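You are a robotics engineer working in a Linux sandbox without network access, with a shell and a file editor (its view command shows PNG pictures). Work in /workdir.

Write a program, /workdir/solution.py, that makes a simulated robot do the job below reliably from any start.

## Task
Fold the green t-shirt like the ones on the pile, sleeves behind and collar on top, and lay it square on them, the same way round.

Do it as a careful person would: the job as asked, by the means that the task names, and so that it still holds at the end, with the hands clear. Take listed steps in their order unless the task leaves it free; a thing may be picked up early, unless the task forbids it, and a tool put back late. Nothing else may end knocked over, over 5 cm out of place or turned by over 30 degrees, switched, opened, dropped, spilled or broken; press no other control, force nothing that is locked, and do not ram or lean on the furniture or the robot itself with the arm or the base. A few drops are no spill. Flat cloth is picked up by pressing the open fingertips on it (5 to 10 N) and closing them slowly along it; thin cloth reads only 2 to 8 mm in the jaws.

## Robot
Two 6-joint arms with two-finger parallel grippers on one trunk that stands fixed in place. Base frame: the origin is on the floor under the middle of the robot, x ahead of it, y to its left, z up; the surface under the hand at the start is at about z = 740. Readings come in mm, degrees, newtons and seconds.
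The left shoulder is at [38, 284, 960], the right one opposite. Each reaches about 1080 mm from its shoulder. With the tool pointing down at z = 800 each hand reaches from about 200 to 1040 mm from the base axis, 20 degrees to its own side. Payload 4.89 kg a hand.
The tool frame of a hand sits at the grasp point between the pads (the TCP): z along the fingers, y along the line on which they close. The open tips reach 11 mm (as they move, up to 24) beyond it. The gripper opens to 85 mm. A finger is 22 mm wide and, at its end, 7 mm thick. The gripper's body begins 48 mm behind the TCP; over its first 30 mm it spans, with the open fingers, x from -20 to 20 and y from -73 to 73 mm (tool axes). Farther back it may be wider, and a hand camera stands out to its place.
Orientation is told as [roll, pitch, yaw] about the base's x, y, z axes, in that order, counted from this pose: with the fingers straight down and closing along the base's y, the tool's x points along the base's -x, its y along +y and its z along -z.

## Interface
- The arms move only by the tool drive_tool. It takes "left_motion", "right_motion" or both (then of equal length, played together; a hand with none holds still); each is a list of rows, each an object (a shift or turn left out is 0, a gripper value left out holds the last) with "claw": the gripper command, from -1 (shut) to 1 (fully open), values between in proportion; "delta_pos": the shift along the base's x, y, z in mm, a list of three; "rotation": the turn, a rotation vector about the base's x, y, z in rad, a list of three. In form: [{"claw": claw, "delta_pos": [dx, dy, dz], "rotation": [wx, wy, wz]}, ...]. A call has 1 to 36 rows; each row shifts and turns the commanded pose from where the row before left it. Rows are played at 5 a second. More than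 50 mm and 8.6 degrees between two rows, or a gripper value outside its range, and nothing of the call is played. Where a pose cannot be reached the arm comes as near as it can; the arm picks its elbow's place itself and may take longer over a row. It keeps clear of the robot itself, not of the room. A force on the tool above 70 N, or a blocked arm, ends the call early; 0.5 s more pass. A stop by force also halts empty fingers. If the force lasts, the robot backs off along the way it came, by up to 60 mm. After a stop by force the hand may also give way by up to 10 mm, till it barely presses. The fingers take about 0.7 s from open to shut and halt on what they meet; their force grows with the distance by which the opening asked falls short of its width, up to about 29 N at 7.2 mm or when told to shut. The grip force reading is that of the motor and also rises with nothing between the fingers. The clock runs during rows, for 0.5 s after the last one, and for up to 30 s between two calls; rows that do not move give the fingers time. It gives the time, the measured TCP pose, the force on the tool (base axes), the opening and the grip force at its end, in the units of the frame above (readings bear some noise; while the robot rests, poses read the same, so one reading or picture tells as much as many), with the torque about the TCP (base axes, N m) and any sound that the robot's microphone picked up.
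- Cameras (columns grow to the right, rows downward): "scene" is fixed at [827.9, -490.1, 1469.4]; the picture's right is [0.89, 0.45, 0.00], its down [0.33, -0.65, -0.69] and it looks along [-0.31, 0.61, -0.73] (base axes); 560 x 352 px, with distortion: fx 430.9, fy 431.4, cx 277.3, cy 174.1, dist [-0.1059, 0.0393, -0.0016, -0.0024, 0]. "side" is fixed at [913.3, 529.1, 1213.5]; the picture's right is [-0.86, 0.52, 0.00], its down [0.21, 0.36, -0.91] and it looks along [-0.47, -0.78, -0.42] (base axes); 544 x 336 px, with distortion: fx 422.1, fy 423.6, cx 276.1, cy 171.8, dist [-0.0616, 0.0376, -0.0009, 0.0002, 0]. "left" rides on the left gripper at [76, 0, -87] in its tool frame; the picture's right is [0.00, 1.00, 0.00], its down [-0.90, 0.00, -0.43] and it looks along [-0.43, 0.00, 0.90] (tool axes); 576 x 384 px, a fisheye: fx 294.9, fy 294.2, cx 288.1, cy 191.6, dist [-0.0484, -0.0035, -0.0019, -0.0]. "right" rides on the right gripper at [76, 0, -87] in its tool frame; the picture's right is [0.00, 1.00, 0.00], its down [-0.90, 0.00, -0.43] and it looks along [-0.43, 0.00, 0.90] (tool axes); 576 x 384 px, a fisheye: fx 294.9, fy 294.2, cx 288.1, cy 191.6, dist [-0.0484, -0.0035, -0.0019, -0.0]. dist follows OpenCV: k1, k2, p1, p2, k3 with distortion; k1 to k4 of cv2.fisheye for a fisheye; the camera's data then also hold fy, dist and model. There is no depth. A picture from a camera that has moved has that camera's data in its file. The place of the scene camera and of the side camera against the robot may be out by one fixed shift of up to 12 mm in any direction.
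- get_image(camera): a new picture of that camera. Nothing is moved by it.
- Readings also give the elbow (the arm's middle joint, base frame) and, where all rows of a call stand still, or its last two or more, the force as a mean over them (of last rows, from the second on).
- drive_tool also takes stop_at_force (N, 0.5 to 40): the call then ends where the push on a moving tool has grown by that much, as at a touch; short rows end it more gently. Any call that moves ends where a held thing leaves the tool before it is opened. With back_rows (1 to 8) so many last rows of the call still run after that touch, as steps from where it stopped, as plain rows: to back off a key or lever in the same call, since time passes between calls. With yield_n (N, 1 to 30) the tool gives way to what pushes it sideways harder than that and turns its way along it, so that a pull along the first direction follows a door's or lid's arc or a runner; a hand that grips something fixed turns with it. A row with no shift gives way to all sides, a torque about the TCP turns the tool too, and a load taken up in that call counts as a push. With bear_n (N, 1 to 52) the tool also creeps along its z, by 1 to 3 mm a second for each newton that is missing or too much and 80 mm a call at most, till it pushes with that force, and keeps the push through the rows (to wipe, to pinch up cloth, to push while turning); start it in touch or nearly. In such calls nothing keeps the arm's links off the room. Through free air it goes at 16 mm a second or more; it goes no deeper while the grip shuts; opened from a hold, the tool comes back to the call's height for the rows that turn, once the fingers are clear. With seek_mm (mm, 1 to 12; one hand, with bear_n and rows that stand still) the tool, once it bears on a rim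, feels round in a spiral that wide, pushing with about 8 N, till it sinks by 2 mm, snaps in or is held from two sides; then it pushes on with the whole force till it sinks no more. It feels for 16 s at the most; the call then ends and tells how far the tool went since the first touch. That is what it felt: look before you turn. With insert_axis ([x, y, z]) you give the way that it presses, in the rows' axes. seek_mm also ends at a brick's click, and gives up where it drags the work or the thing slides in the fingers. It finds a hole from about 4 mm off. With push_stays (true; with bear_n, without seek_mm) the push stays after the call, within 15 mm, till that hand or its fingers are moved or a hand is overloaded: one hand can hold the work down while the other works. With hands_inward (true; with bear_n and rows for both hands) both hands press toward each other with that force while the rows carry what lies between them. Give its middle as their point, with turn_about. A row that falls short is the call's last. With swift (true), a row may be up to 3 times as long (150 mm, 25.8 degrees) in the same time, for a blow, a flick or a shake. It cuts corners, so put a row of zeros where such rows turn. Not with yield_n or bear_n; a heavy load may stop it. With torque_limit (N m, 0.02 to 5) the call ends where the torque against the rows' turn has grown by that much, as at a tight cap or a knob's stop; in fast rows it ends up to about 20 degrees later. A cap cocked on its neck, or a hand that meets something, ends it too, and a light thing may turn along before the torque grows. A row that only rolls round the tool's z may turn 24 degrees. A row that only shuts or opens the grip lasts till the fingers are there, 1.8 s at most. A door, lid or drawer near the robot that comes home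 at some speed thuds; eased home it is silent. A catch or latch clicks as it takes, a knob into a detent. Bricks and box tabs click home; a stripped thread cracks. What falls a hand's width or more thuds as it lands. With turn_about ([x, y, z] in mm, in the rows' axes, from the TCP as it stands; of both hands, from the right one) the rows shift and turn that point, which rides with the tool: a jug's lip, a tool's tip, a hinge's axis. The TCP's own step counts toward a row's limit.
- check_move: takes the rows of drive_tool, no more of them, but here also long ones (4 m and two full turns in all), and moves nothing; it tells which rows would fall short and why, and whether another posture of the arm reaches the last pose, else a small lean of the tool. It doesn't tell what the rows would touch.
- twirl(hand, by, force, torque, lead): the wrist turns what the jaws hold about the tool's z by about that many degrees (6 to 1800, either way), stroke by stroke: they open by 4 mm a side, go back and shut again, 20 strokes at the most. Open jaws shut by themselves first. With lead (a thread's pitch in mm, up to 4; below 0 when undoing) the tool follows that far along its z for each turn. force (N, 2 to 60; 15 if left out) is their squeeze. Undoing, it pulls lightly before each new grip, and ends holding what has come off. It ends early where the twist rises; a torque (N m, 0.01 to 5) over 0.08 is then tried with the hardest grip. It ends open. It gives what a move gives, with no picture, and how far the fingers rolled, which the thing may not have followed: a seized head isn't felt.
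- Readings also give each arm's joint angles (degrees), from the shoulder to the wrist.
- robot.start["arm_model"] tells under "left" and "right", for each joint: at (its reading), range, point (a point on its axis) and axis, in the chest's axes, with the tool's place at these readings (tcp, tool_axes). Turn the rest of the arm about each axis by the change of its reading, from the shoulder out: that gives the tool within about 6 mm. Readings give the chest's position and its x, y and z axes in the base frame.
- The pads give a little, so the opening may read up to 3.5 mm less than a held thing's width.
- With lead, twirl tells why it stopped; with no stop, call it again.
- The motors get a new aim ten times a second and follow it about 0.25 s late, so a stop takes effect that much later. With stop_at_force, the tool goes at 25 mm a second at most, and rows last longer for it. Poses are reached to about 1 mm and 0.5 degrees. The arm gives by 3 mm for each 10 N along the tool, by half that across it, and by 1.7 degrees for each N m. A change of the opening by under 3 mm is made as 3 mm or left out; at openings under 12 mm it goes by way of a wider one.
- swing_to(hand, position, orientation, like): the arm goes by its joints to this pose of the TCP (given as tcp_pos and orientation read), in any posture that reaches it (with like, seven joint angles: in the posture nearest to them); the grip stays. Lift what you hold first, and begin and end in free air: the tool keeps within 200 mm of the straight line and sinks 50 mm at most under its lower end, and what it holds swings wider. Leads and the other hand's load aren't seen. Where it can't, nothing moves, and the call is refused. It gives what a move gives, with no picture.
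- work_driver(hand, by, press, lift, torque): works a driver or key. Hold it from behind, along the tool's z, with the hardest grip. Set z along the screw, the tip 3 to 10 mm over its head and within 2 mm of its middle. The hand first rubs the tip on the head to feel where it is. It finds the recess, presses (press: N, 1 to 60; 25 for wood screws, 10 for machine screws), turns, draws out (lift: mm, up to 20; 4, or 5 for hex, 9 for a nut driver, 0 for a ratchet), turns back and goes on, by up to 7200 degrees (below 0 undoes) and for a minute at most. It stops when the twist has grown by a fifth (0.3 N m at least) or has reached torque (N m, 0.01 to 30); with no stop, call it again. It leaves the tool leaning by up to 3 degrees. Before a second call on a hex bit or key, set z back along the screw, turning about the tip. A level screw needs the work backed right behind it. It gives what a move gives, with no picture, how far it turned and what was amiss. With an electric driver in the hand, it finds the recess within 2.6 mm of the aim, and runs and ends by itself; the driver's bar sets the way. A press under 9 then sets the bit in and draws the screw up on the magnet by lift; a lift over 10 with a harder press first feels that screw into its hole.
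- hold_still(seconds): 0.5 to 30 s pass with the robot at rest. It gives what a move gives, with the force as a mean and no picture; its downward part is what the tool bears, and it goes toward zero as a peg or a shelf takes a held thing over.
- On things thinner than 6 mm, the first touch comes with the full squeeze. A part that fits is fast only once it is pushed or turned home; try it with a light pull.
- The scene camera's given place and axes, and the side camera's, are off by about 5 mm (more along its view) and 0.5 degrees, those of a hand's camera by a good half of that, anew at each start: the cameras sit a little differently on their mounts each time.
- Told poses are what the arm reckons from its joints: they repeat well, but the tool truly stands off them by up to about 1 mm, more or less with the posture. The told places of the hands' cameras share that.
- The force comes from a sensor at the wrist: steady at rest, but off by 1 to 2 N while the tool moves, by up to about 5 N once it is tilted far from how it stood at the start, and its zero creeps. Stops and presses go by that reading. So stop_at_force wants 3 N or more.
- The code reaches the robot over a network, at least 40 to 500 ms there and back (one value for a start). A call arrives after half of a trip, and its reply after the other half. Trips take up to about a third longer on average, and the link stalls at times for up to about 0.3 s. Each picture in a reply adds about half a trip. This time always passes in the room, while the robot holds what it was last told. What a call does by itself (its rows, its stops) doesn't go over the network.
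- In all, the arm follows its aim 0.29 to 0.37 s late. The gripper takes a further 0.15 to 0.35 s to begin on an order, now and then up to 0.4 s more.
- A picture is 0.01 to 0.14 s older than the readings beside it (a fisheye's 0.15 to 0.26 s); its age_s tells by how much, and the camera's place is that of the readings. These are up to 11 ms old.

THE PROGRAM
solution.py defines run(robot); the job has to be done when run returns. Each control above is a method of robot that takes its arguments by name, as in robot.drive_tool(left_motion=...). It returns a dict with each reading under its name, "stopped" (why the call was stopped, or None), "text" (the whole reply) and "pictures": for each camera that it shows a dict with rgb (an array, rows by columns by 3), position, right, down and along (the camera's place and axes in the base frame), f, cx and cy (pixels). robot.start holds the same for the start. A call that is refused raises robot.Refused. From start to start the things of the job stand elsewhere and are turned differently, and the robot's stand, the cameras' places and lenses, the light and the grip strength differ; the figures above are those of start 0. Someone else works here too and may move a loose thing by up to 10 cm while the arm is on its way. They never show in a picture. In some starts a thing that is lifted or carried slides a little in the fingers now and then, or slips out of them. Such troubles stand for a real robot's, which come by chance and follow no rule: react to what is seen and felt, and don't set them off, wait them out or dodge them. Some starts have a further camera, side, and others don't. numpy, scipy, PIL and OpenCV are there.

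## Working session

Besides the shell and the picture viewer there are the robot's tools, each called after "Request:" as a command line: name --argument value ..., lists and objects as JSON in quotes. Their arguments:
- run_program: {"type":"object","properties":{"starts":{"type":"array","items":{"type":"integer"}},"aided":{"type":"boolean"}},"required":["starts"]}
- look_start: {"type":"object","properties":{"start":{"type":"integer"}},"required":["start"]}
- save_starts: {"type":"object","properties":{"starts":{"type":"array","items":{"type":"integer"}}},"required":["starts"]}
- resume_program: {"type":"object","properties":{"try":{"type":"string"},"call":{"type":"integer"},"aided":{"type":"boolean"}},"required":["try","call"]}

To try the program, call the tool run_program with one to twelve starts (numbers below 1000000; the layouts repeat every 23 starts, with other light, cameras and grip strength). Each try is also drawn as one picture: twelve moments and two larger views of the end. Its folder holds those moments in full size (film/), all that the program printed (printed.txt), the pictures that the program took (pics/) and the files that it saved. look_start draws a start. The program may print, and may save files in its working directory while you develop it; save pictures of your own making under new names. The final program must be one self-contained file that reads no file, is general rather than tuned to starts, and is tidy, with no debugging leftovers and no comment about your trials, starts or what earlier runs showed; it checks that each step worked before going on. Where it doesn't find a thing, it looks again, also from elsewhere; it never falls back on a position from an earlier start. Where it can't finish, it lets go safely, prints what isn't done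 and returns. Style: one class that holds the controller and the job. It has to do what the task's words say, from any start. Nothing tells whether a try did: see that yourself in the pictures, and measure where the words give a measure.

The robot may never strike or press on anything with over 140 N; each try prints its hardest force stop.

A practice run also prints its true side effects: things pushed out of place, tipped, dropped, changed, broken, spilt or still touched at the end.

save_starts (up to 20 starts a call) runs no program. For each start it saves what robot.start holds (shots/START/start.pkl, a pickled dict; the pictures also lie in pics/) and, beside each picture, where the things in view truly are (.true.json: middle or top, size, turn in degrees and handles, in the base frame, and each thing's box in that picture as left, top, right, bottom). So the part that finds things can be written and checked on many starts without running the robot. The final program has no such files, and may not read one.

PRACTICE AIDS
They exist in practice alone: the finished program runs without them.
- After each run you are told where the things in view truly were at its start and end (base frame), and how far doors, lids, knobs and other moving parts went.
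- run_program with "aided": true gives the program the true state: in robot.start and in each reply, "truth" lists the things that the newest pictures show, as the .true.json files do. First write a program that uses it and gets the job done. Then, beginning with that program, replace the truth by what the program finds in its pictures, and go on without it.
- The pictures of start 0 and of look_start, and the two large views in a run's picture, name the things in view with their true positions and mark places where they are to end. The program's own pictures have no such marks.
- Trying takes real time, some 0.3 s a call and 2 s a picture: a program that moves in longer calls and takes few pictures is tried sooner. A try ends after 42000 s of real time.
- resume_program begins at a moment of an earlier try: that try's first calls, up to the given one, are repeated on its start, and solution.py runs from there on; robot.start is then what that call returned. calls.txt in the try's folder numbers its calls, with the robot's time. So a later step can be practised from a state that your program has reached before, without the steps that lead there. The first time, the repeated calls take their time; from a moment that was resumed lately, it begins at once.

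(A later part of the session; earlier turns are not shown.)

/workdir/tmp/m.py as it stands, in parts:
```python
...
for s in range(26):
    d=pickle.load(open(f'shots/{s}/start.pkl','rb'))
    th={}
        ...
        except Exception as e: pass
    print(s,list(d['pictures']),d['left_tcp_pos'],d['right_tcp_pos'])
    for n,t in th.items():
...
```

View /workdir/tmp/ov0.jpg

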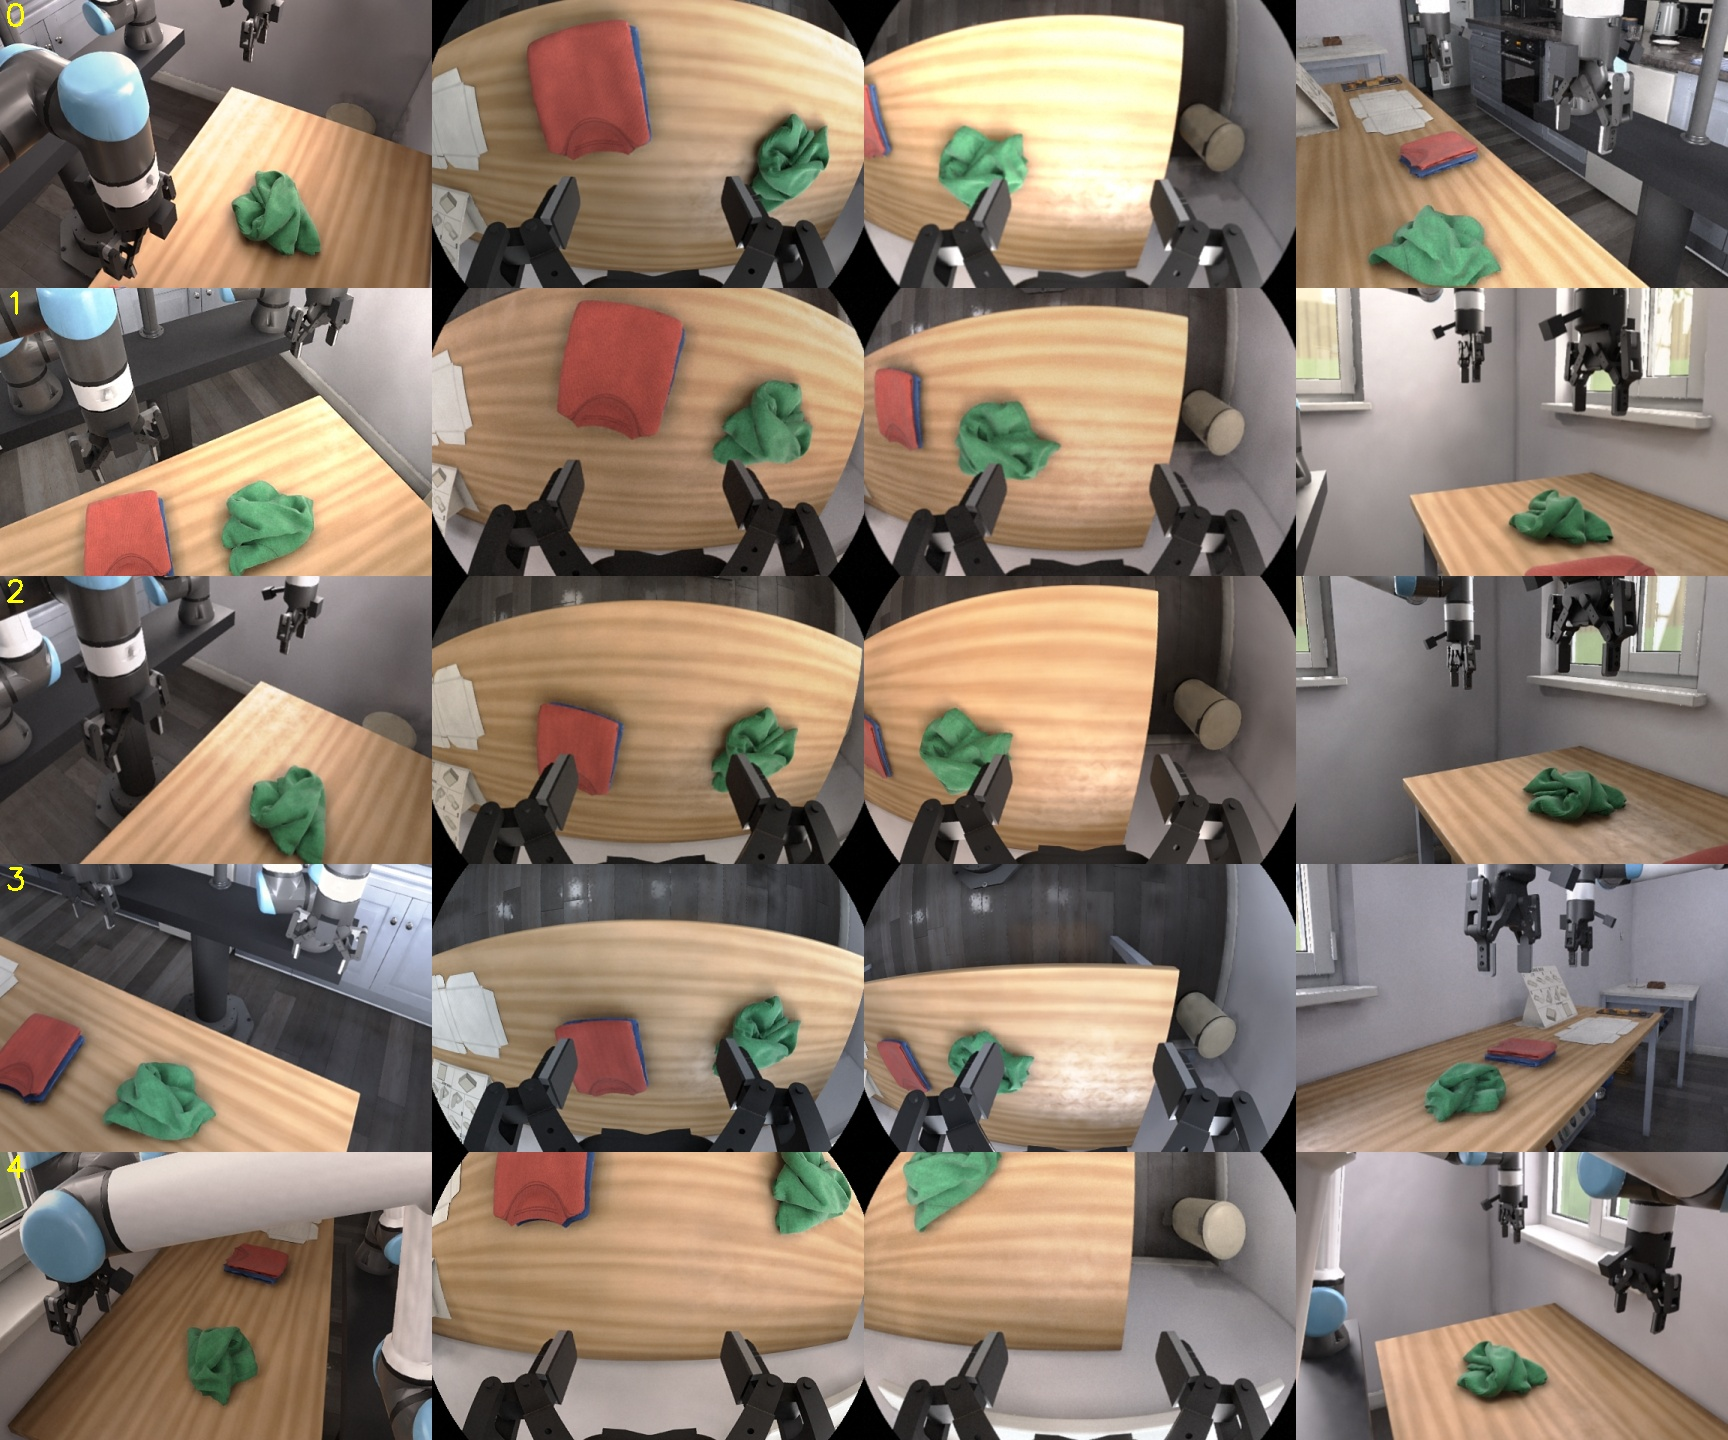

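View /workdir/tmp/ov1.jpg

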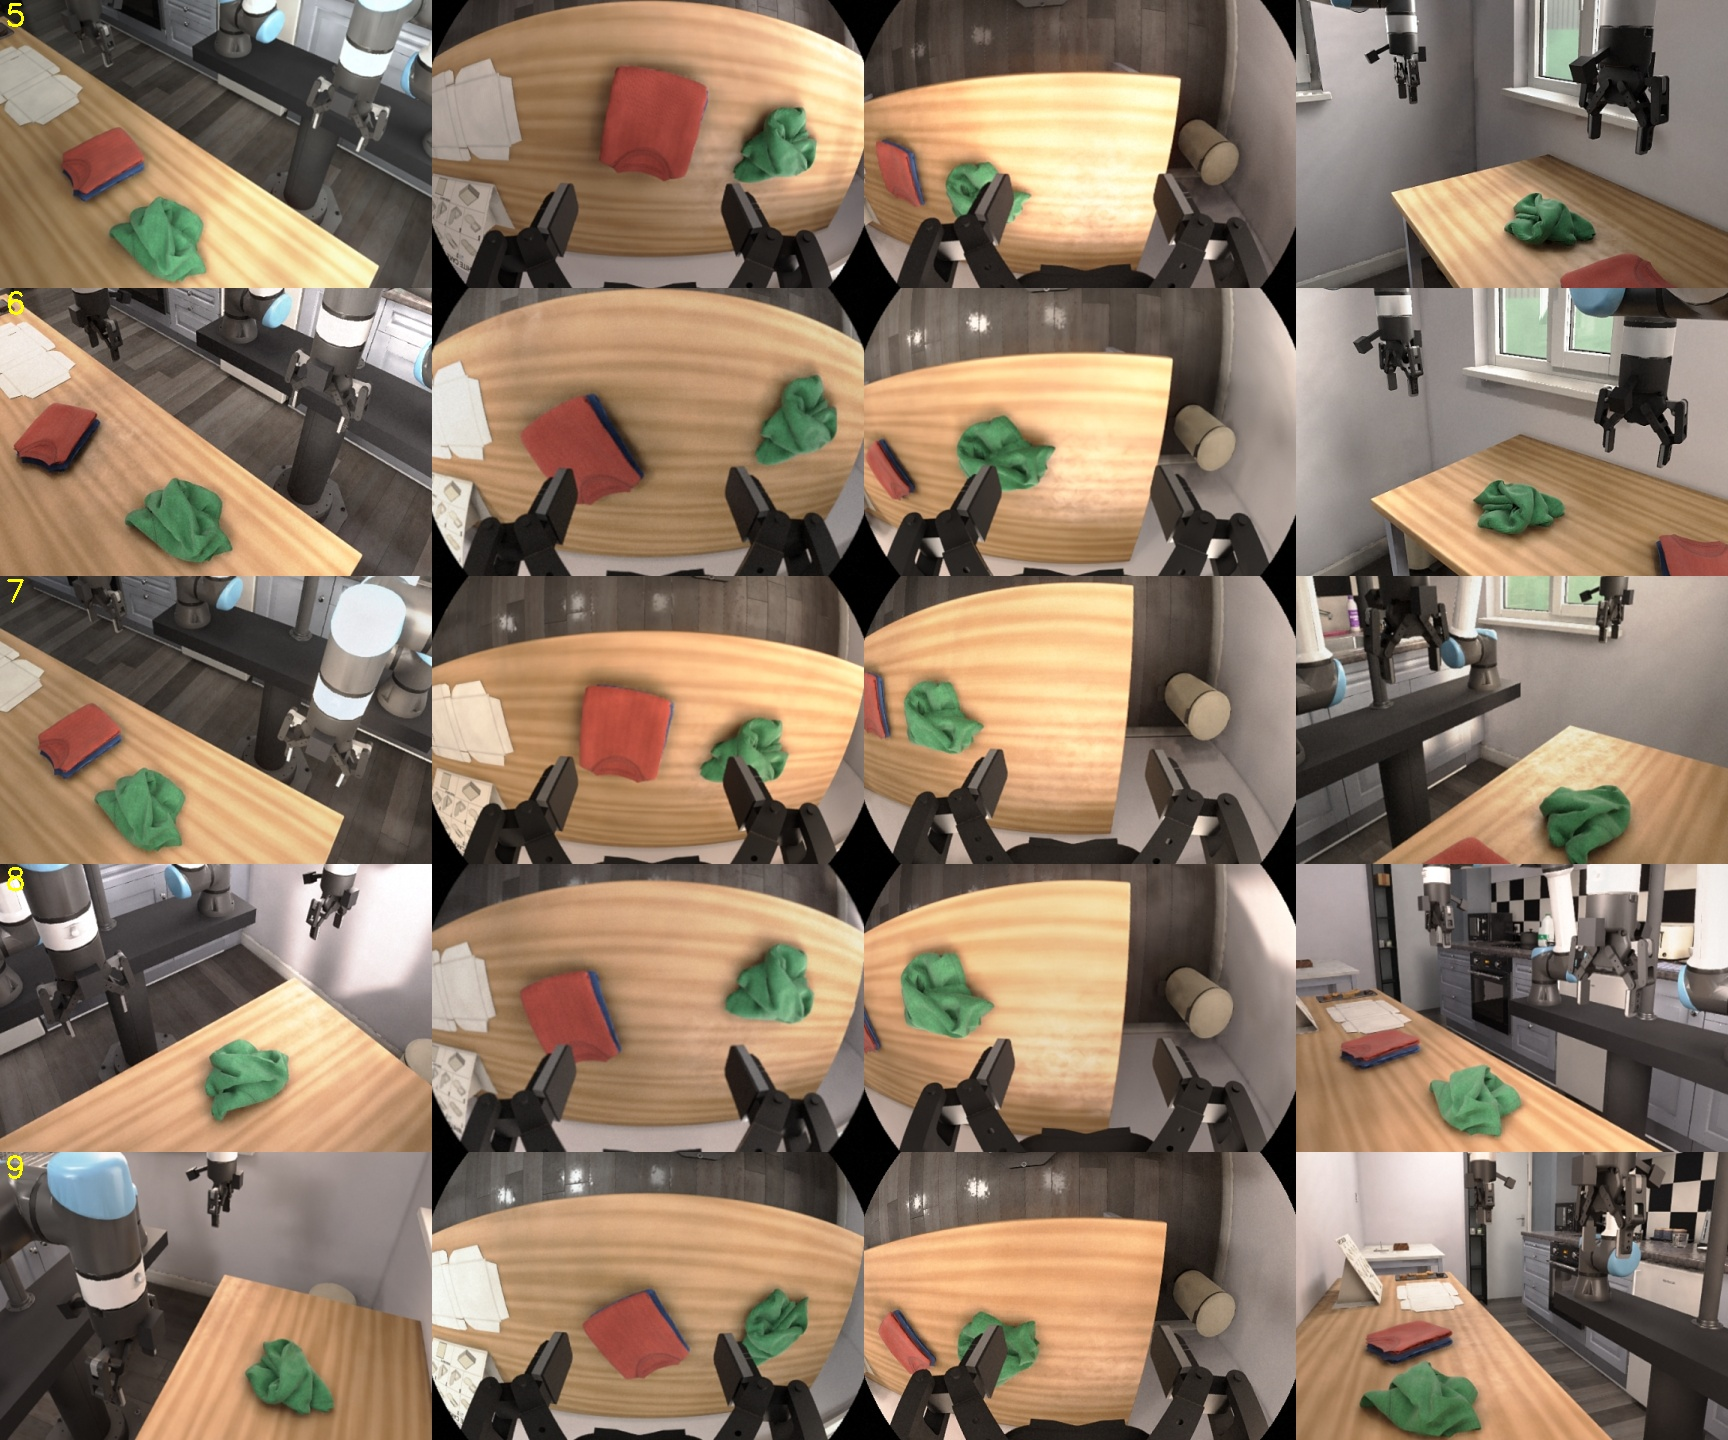

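View /workdir/tmp/ov2.jpg

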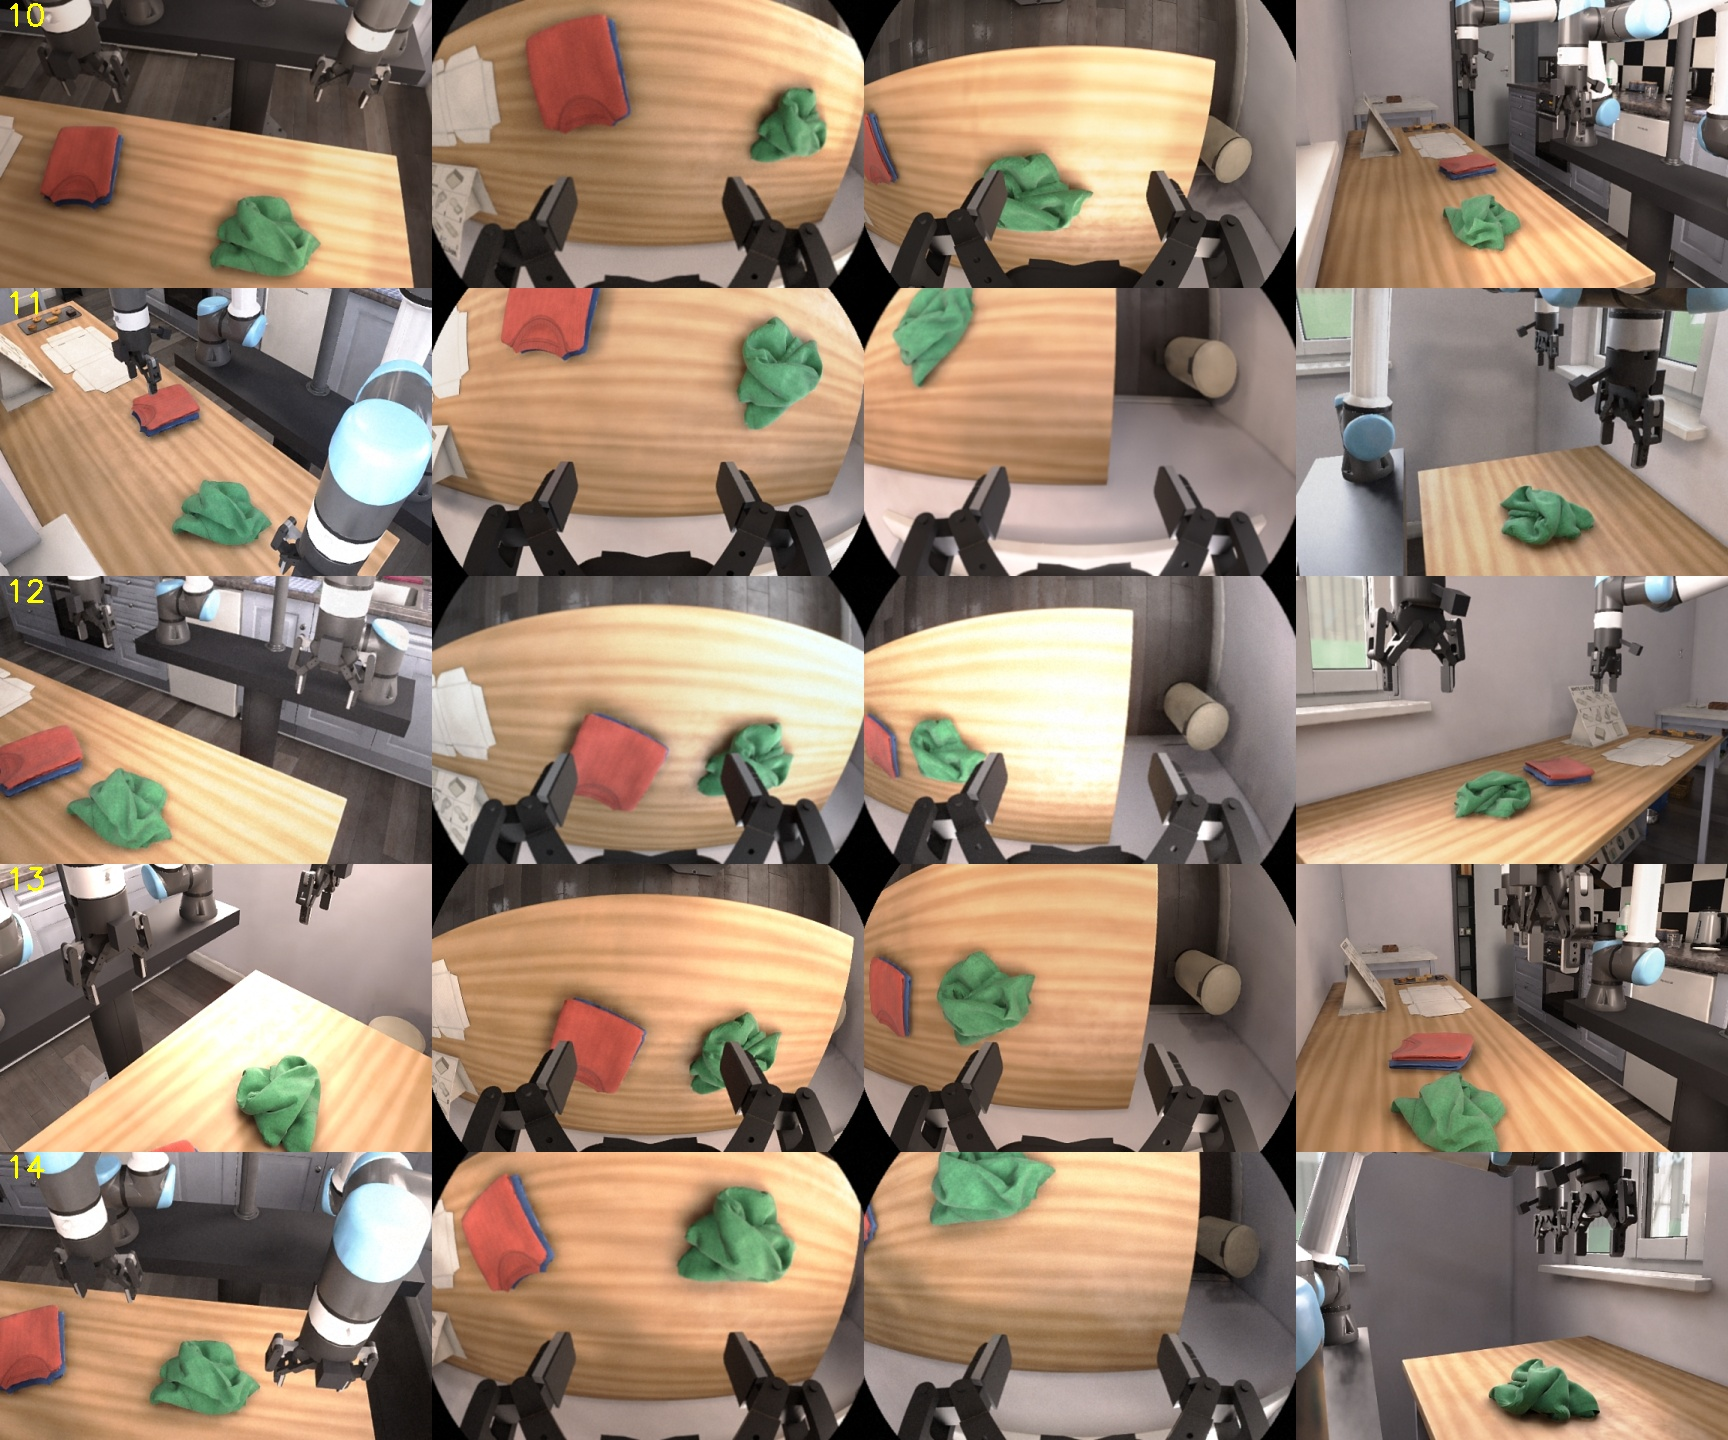

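View /workdir/tmp/ov3.jpg

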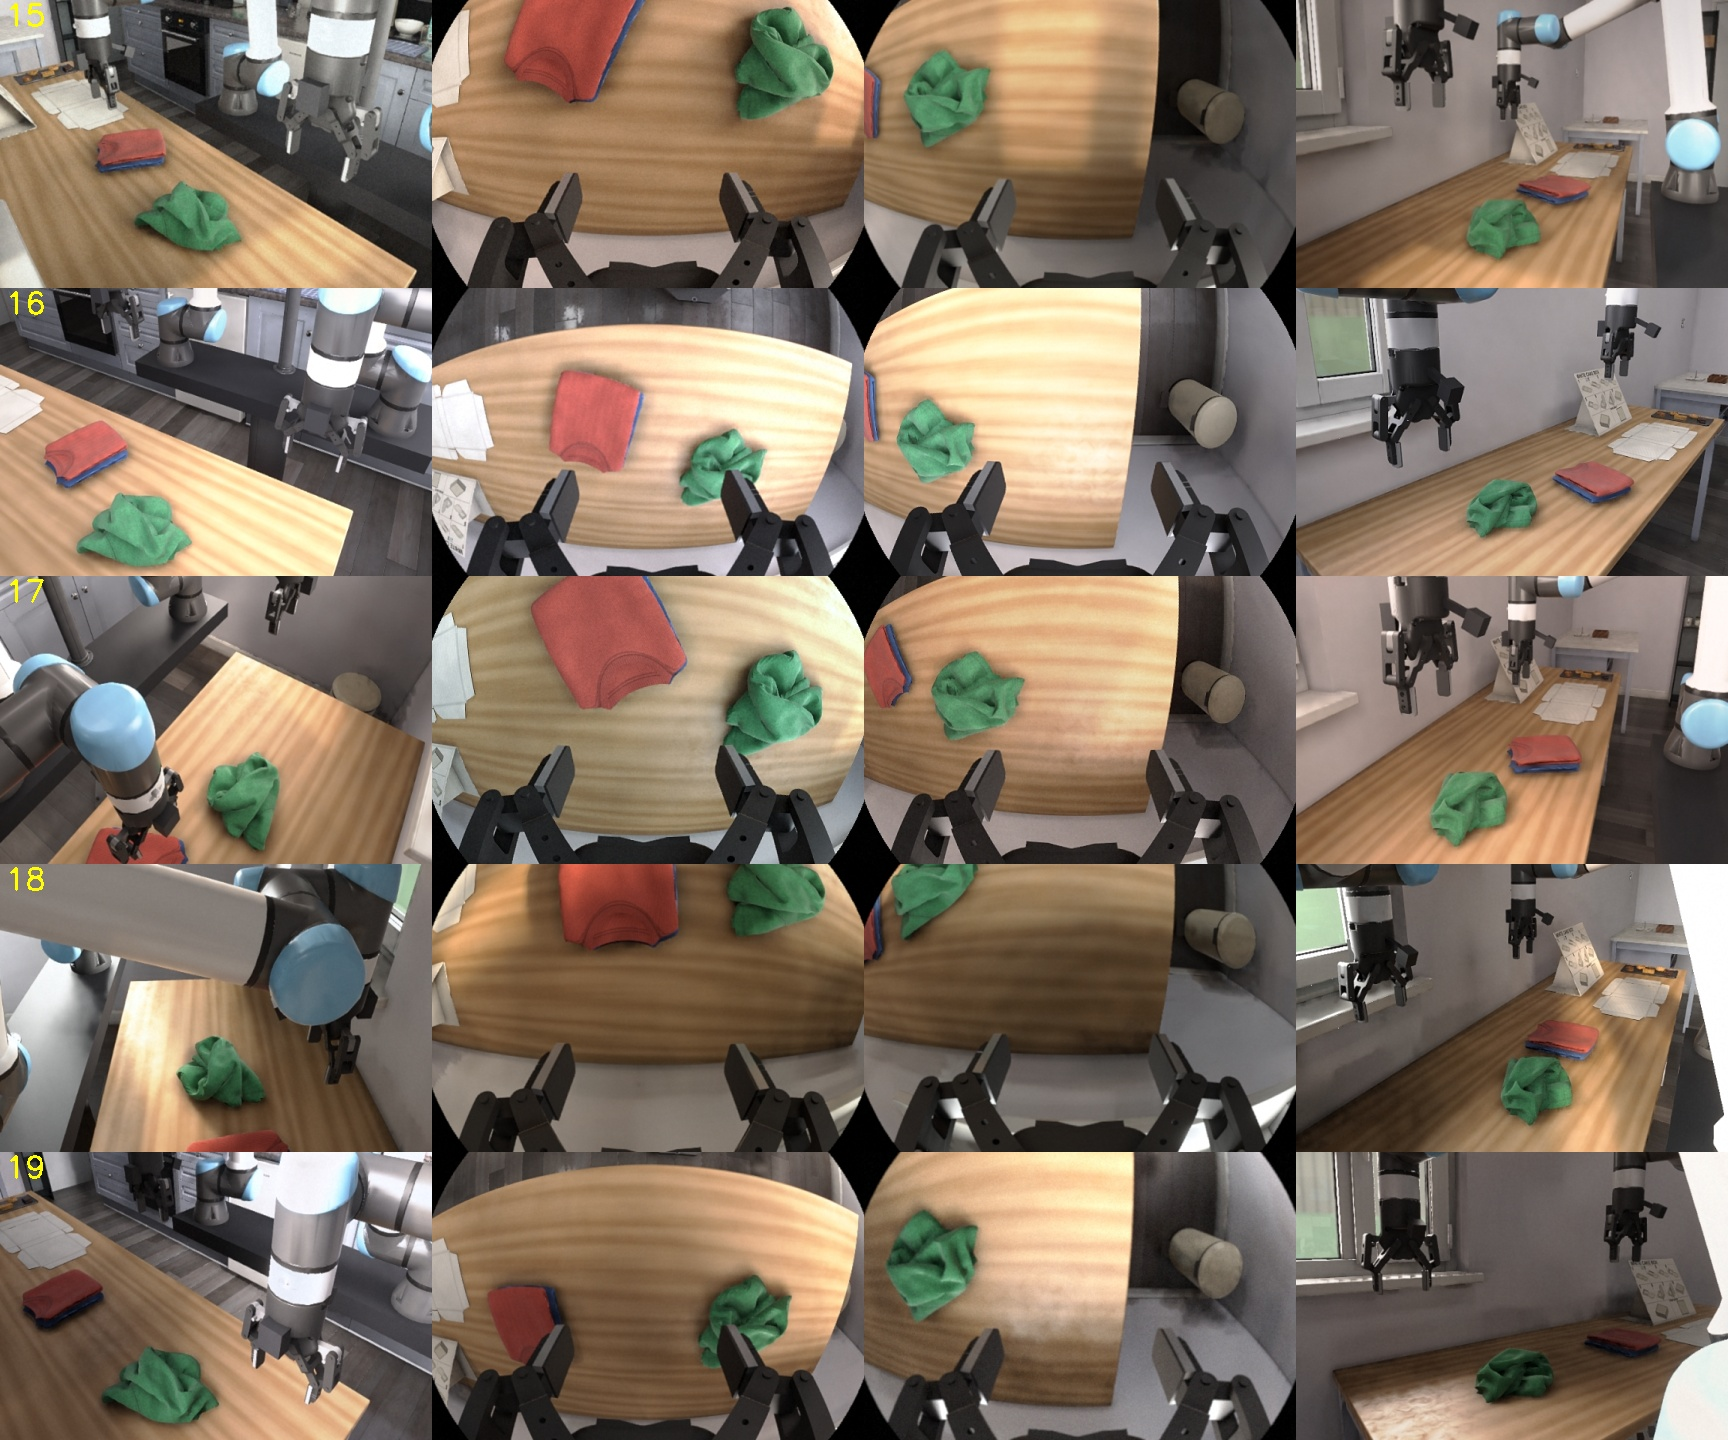

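View /workdir/tmp/ov4.jpg

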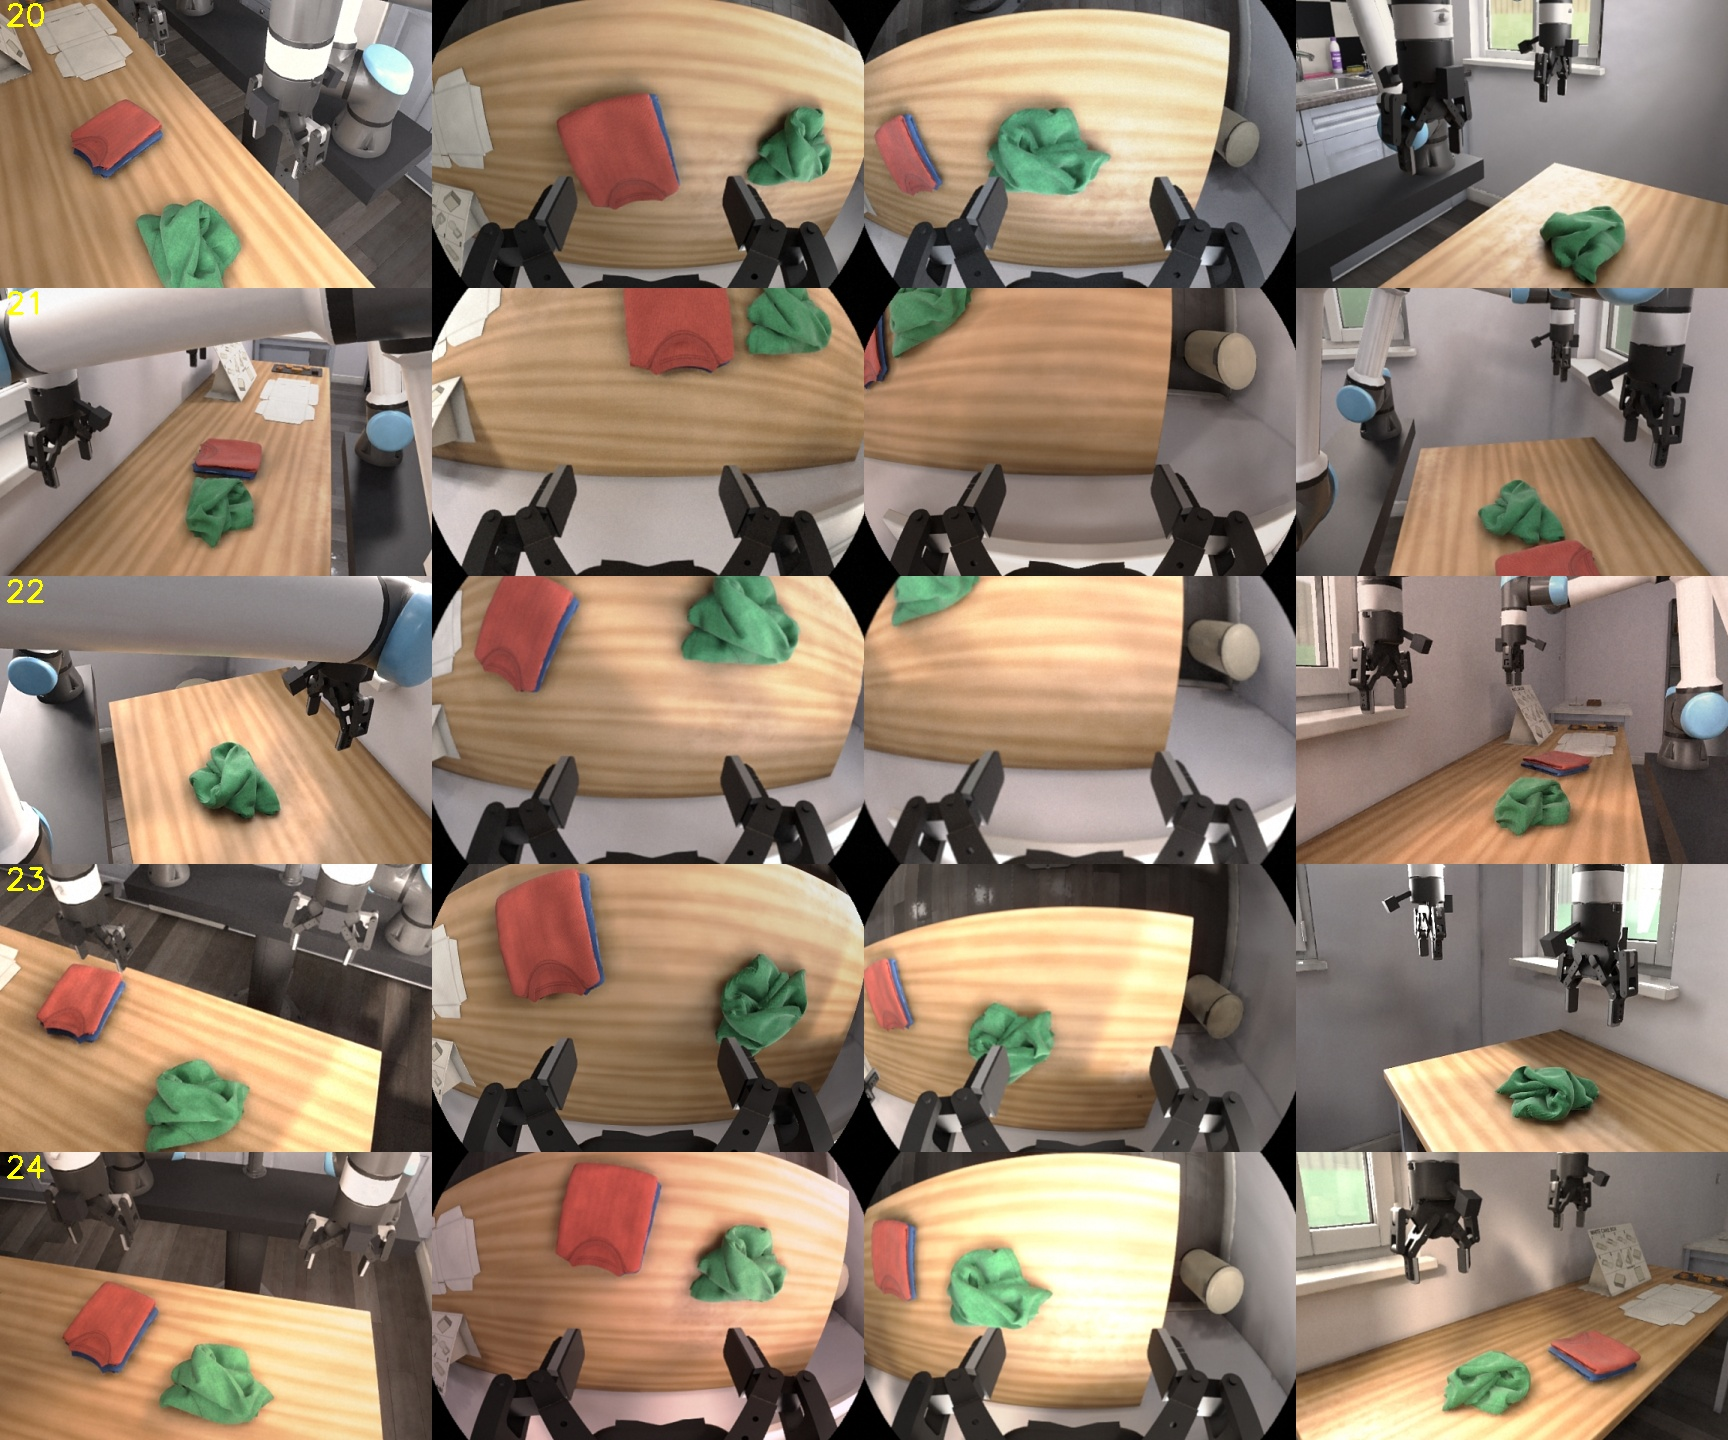

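```bash
cd /workdir; cat > cam.py <<'E'
import numpy as np,cv2,json,pickle
def project(p,P):
    P=np.asarray(P,float)-np.asarray(p['position'])
    x=P@np.asarray(p['right']);y=P@np.asarray(p['down']);z=P@np.asarray(p['along'])
    k=p['dist']
    if p['model']=='fisheye':
        r=np.hypot(x,y)+1e-9;t=np.arctan2(r,z);t2=t*t
        d=t*(1+t2*(k[0]+t2*(k[1]+t2*(k[2]+t2*k[3]))))
        u,v=x/r*d,y/r*d; ok=t<1.12
    else:
        zz=np.maximum(z,1e-3);a,b=x/zz,y/zz;r2=a*a+b*b
        g=1+r2*(k[0]+r2*(k[1]+r2*k[4]))
        u=a*g+2*k[2]*a*b+k[3]*(r2+2*a*a);v=b*g+k[2]*(r2+2*b*b)+2*k[3]*a*b; ok=(z>1)&(r2<1.2)
    U=p['cx']+p['f']*u;V=p['cy']+p['fy']*v
    return np.where(ok,U,-1e3),np.where(ok,V,-1e3)
def ortho(p,z=740,x0=100,x1=1300,y0=-900,y1=900,s=2.):
    xs=np.arange(x1,x0,-s);ys=np.arange(y1,y0,-s)
    X,Y=np.meshgrid(xs,ys,indexing='ij')
    U,V=project(p,np.stack([X,Y,np.full_like(X,z)],-1))
    return cv2.remap(p['rgb'],U.astype('f4'),V.astype('f4'),cv2.INTER_CUBIC)
def load(path):
    p=json.load(open(path.replace('.png','.json')));p['rgb']=cv2.imread(path)[:,:,::-1].copy();return p
E
cat > tmp/o.py <<'E'
import sys;sys.path.insert(0,'.')
from cam import *
rows=[]
for s in (0,3,11,20):
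    d=pickle.load(open(f'shots/{s}/start.pkl','rb'))
    r=[]
    for c in('left','right'):
        o=ortho(d['pictures'][c],s=3.,y0=-1000,y1=1100)[:,:,::-1].copy()
        for x in range(200,1300,200): cv2.line(o,(0,int((1300-x)/3)),(700,int((1300-x)/3)),(255,0,0),1);cv2.putText(o,str(x),(0,int((1300-x)/3)),0,.4,(0,255,255))
        for y in range(-800,1100,200): cv2.line(o,(int((1100-y)/3),0),(int((1100-y)/3),400),(255,0,0),1);cv2.putText(o,str(y),(int((1100-y)/3),10),0,.4,(0,255,255))
        r.append(o)
    rows.append(np.hstack(r))
cv2.imwrite('tmp/o.jpg',np.vstack(rows))
E
python3 tmp/o.py
```

```text
(no output)
```

View /workdir/tmp/o.jpg

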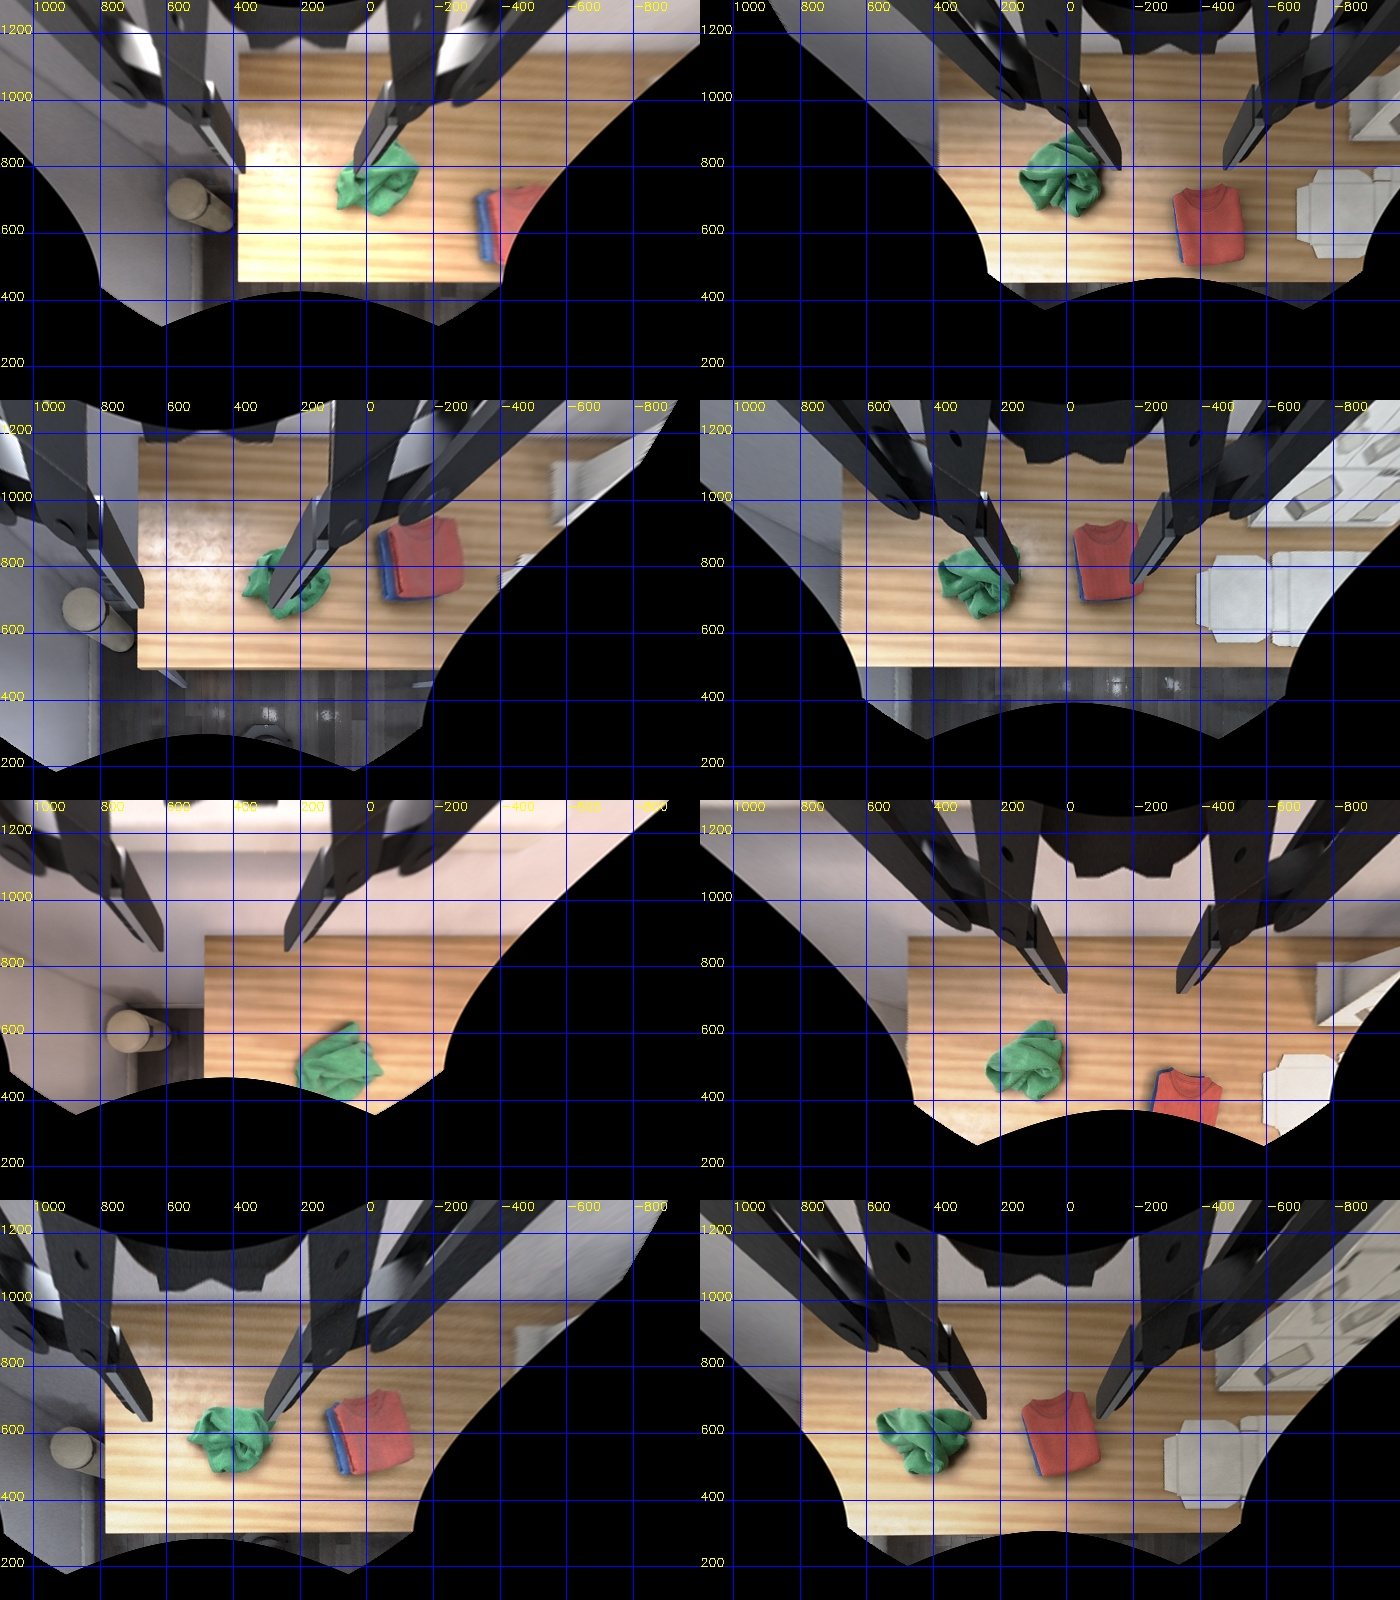

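```bash
cd /workdir; cat > base.py <<'E'
import numpy as np,cv2,json,pickle,time
from scipy.spatial.transform import Rotation as Rot
R0=np.diag([-1.,1.,-1.])
def ori(roll=0,pitch=0,yaw=0): return Rot.from_euler('xyz',[roll,pitch,yaw],degrees=True)
class B:
    def __init__(s,robot):
        s.r=robot;s.last=robot.start;s.n=0
    def pos(s,h): return np.array(s.last[h+'_tcp_pos'],float)
    def rot(s,h): return ori(*s.last[h+'_orientation'])
    def log(s,tag=''):
        l=s.last
        print(tag,'t',l['t'],'stop',l['stopped'],*[f"|{h[0]} {l[h+'_tcp_pos']} {l[h+'_orientation']} F{l[h+'_wrist_force']} gap {l[h+'_finger_gap']} g{l[h+'_grasp_force']}" for h in('left','right')],flush=True)
    def truth(s):
        for t in s.last.get('truth',[]) or []:
            if 'green' in t['name']: print('   T',{k:v for k,v in t.items() if k not in('name','box')})
    def drive(s,rows,**kw):
        s.last=s.r.drive_tool(**{h+'_motion':v for h,v in rows.items()},**kw);return s.last
    def path(s,way,step=45,turn=8,hold=0,**kw):
        """way: {hand:[(pos,rot,claw),...]} equal lengths"""
        cur={h:(s.pos(h),s.rot(h)) for h in way};rows={h:[] for h in way}
        for i in range(len(next(iter(way.values())))):
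            seg={};n=1
            for h in way:
                w=list(way[h][i])+[None,None]
                p=cur[h][0] if w[0] is None else np.array(w[0],float);R=cur[h][1] if w[1] is None else w[1]
                dp=p-cur[h][0];dr=(R*cur[h][1].inv()).as_rotvec();seg[h]=(dp,dr,w[2]);cur[h]=(p,R)
                n=max(n,int(np.ceil(np.linalg.norm(dp)/step)),int(np.ceil(np.degrees(np.linalg.norm(dr))/turn)))
            for h in way:
                dp,dr,c=seg[h]
                for k in range(n):
                    row={'delta_pos':(dp/n).tolist(),'rotation':(dr/n).tolist()}
                    if c is not None: row['claw']=c
                    rows[h].append(row)
        for h in rows: rows[h]+= [{'delta_pos':[0,0,0]}]*hold
        N=len(next(iter(rows.values())))
        for i in range(0,N,36):
            s.drive({h:v[i:i+36] for h,v in rows.items()},**kw)
            if s.last['stopped']: break
        return s.last
    def go(s,step=45,hold=0,kw={},**t): return s.path({h:[v] for h,v in t.items()},step=step,hold=hold,**kw)
    def pic(s,c):
        r=s.r.get_image(camera=c)
        if 'truth' in r: s.last['truth']=r['truth']
        return r['pictures'][c]
E
cat > e1.py <<'E'
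def run(robot):
    b=B(robot);t0=time.time()
    g=[t for t in robot.start['truth'] if 'green' in t['name']][0];c=np.array(g['centre'])
    b.go(left=([c[0]+40,c[1],950],ori(0,20,0),1),right=([560,-350,1050],ori()));b.log('look');print(time.time()-t0,list(b.last['pictures']),b.last['text'])
    b.pic('left');print(time.time()-t0)
    n=np.array(g['neck']);p=n+(c-n)*0.15
    b.go(left=([p[0],p[1],800],ori(0,0,0),-0.1));b.log('above')
    b.go(step=10,left=([p[0],p[1],745],),kw=dict(stop_at_force=5));b.log('touch')
    b.drive({'left':[{'claw':x} for x in np.linspace(-.2,-1,8)]+[{}]*2},bear_n=7);b.log('pinch');print(time.time()-t0,b.last['text'])
    b.pic('left')
    b.go(left=([660,100,1300],),right=([600,-300,1000],ori(70,0,0)*ori(0,0,90)),hold=3);b.log('lift');print(time.time()-t0)
    for k in('left','right','scene','side'): b.pic(k)
    b.truth()
    b.path({'left':[([660,300,1100],),([660,200,900],),([660,-20,780],)],'right':[([560,-350,1050],ori()),(None,),(None,)]},step=35);b.log('lay')
    b.go(left=(None,None,0),hold=3)
    b.go(left=([560,150,1150],ori(0,10,0),1),hold=2);b.log('look')
    for k in('left','scene'): b.pic(k)
    b.truth();print(time.time()-t0)
E
cat base.py e1.py > solution.py
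```

```text
(no output)
```

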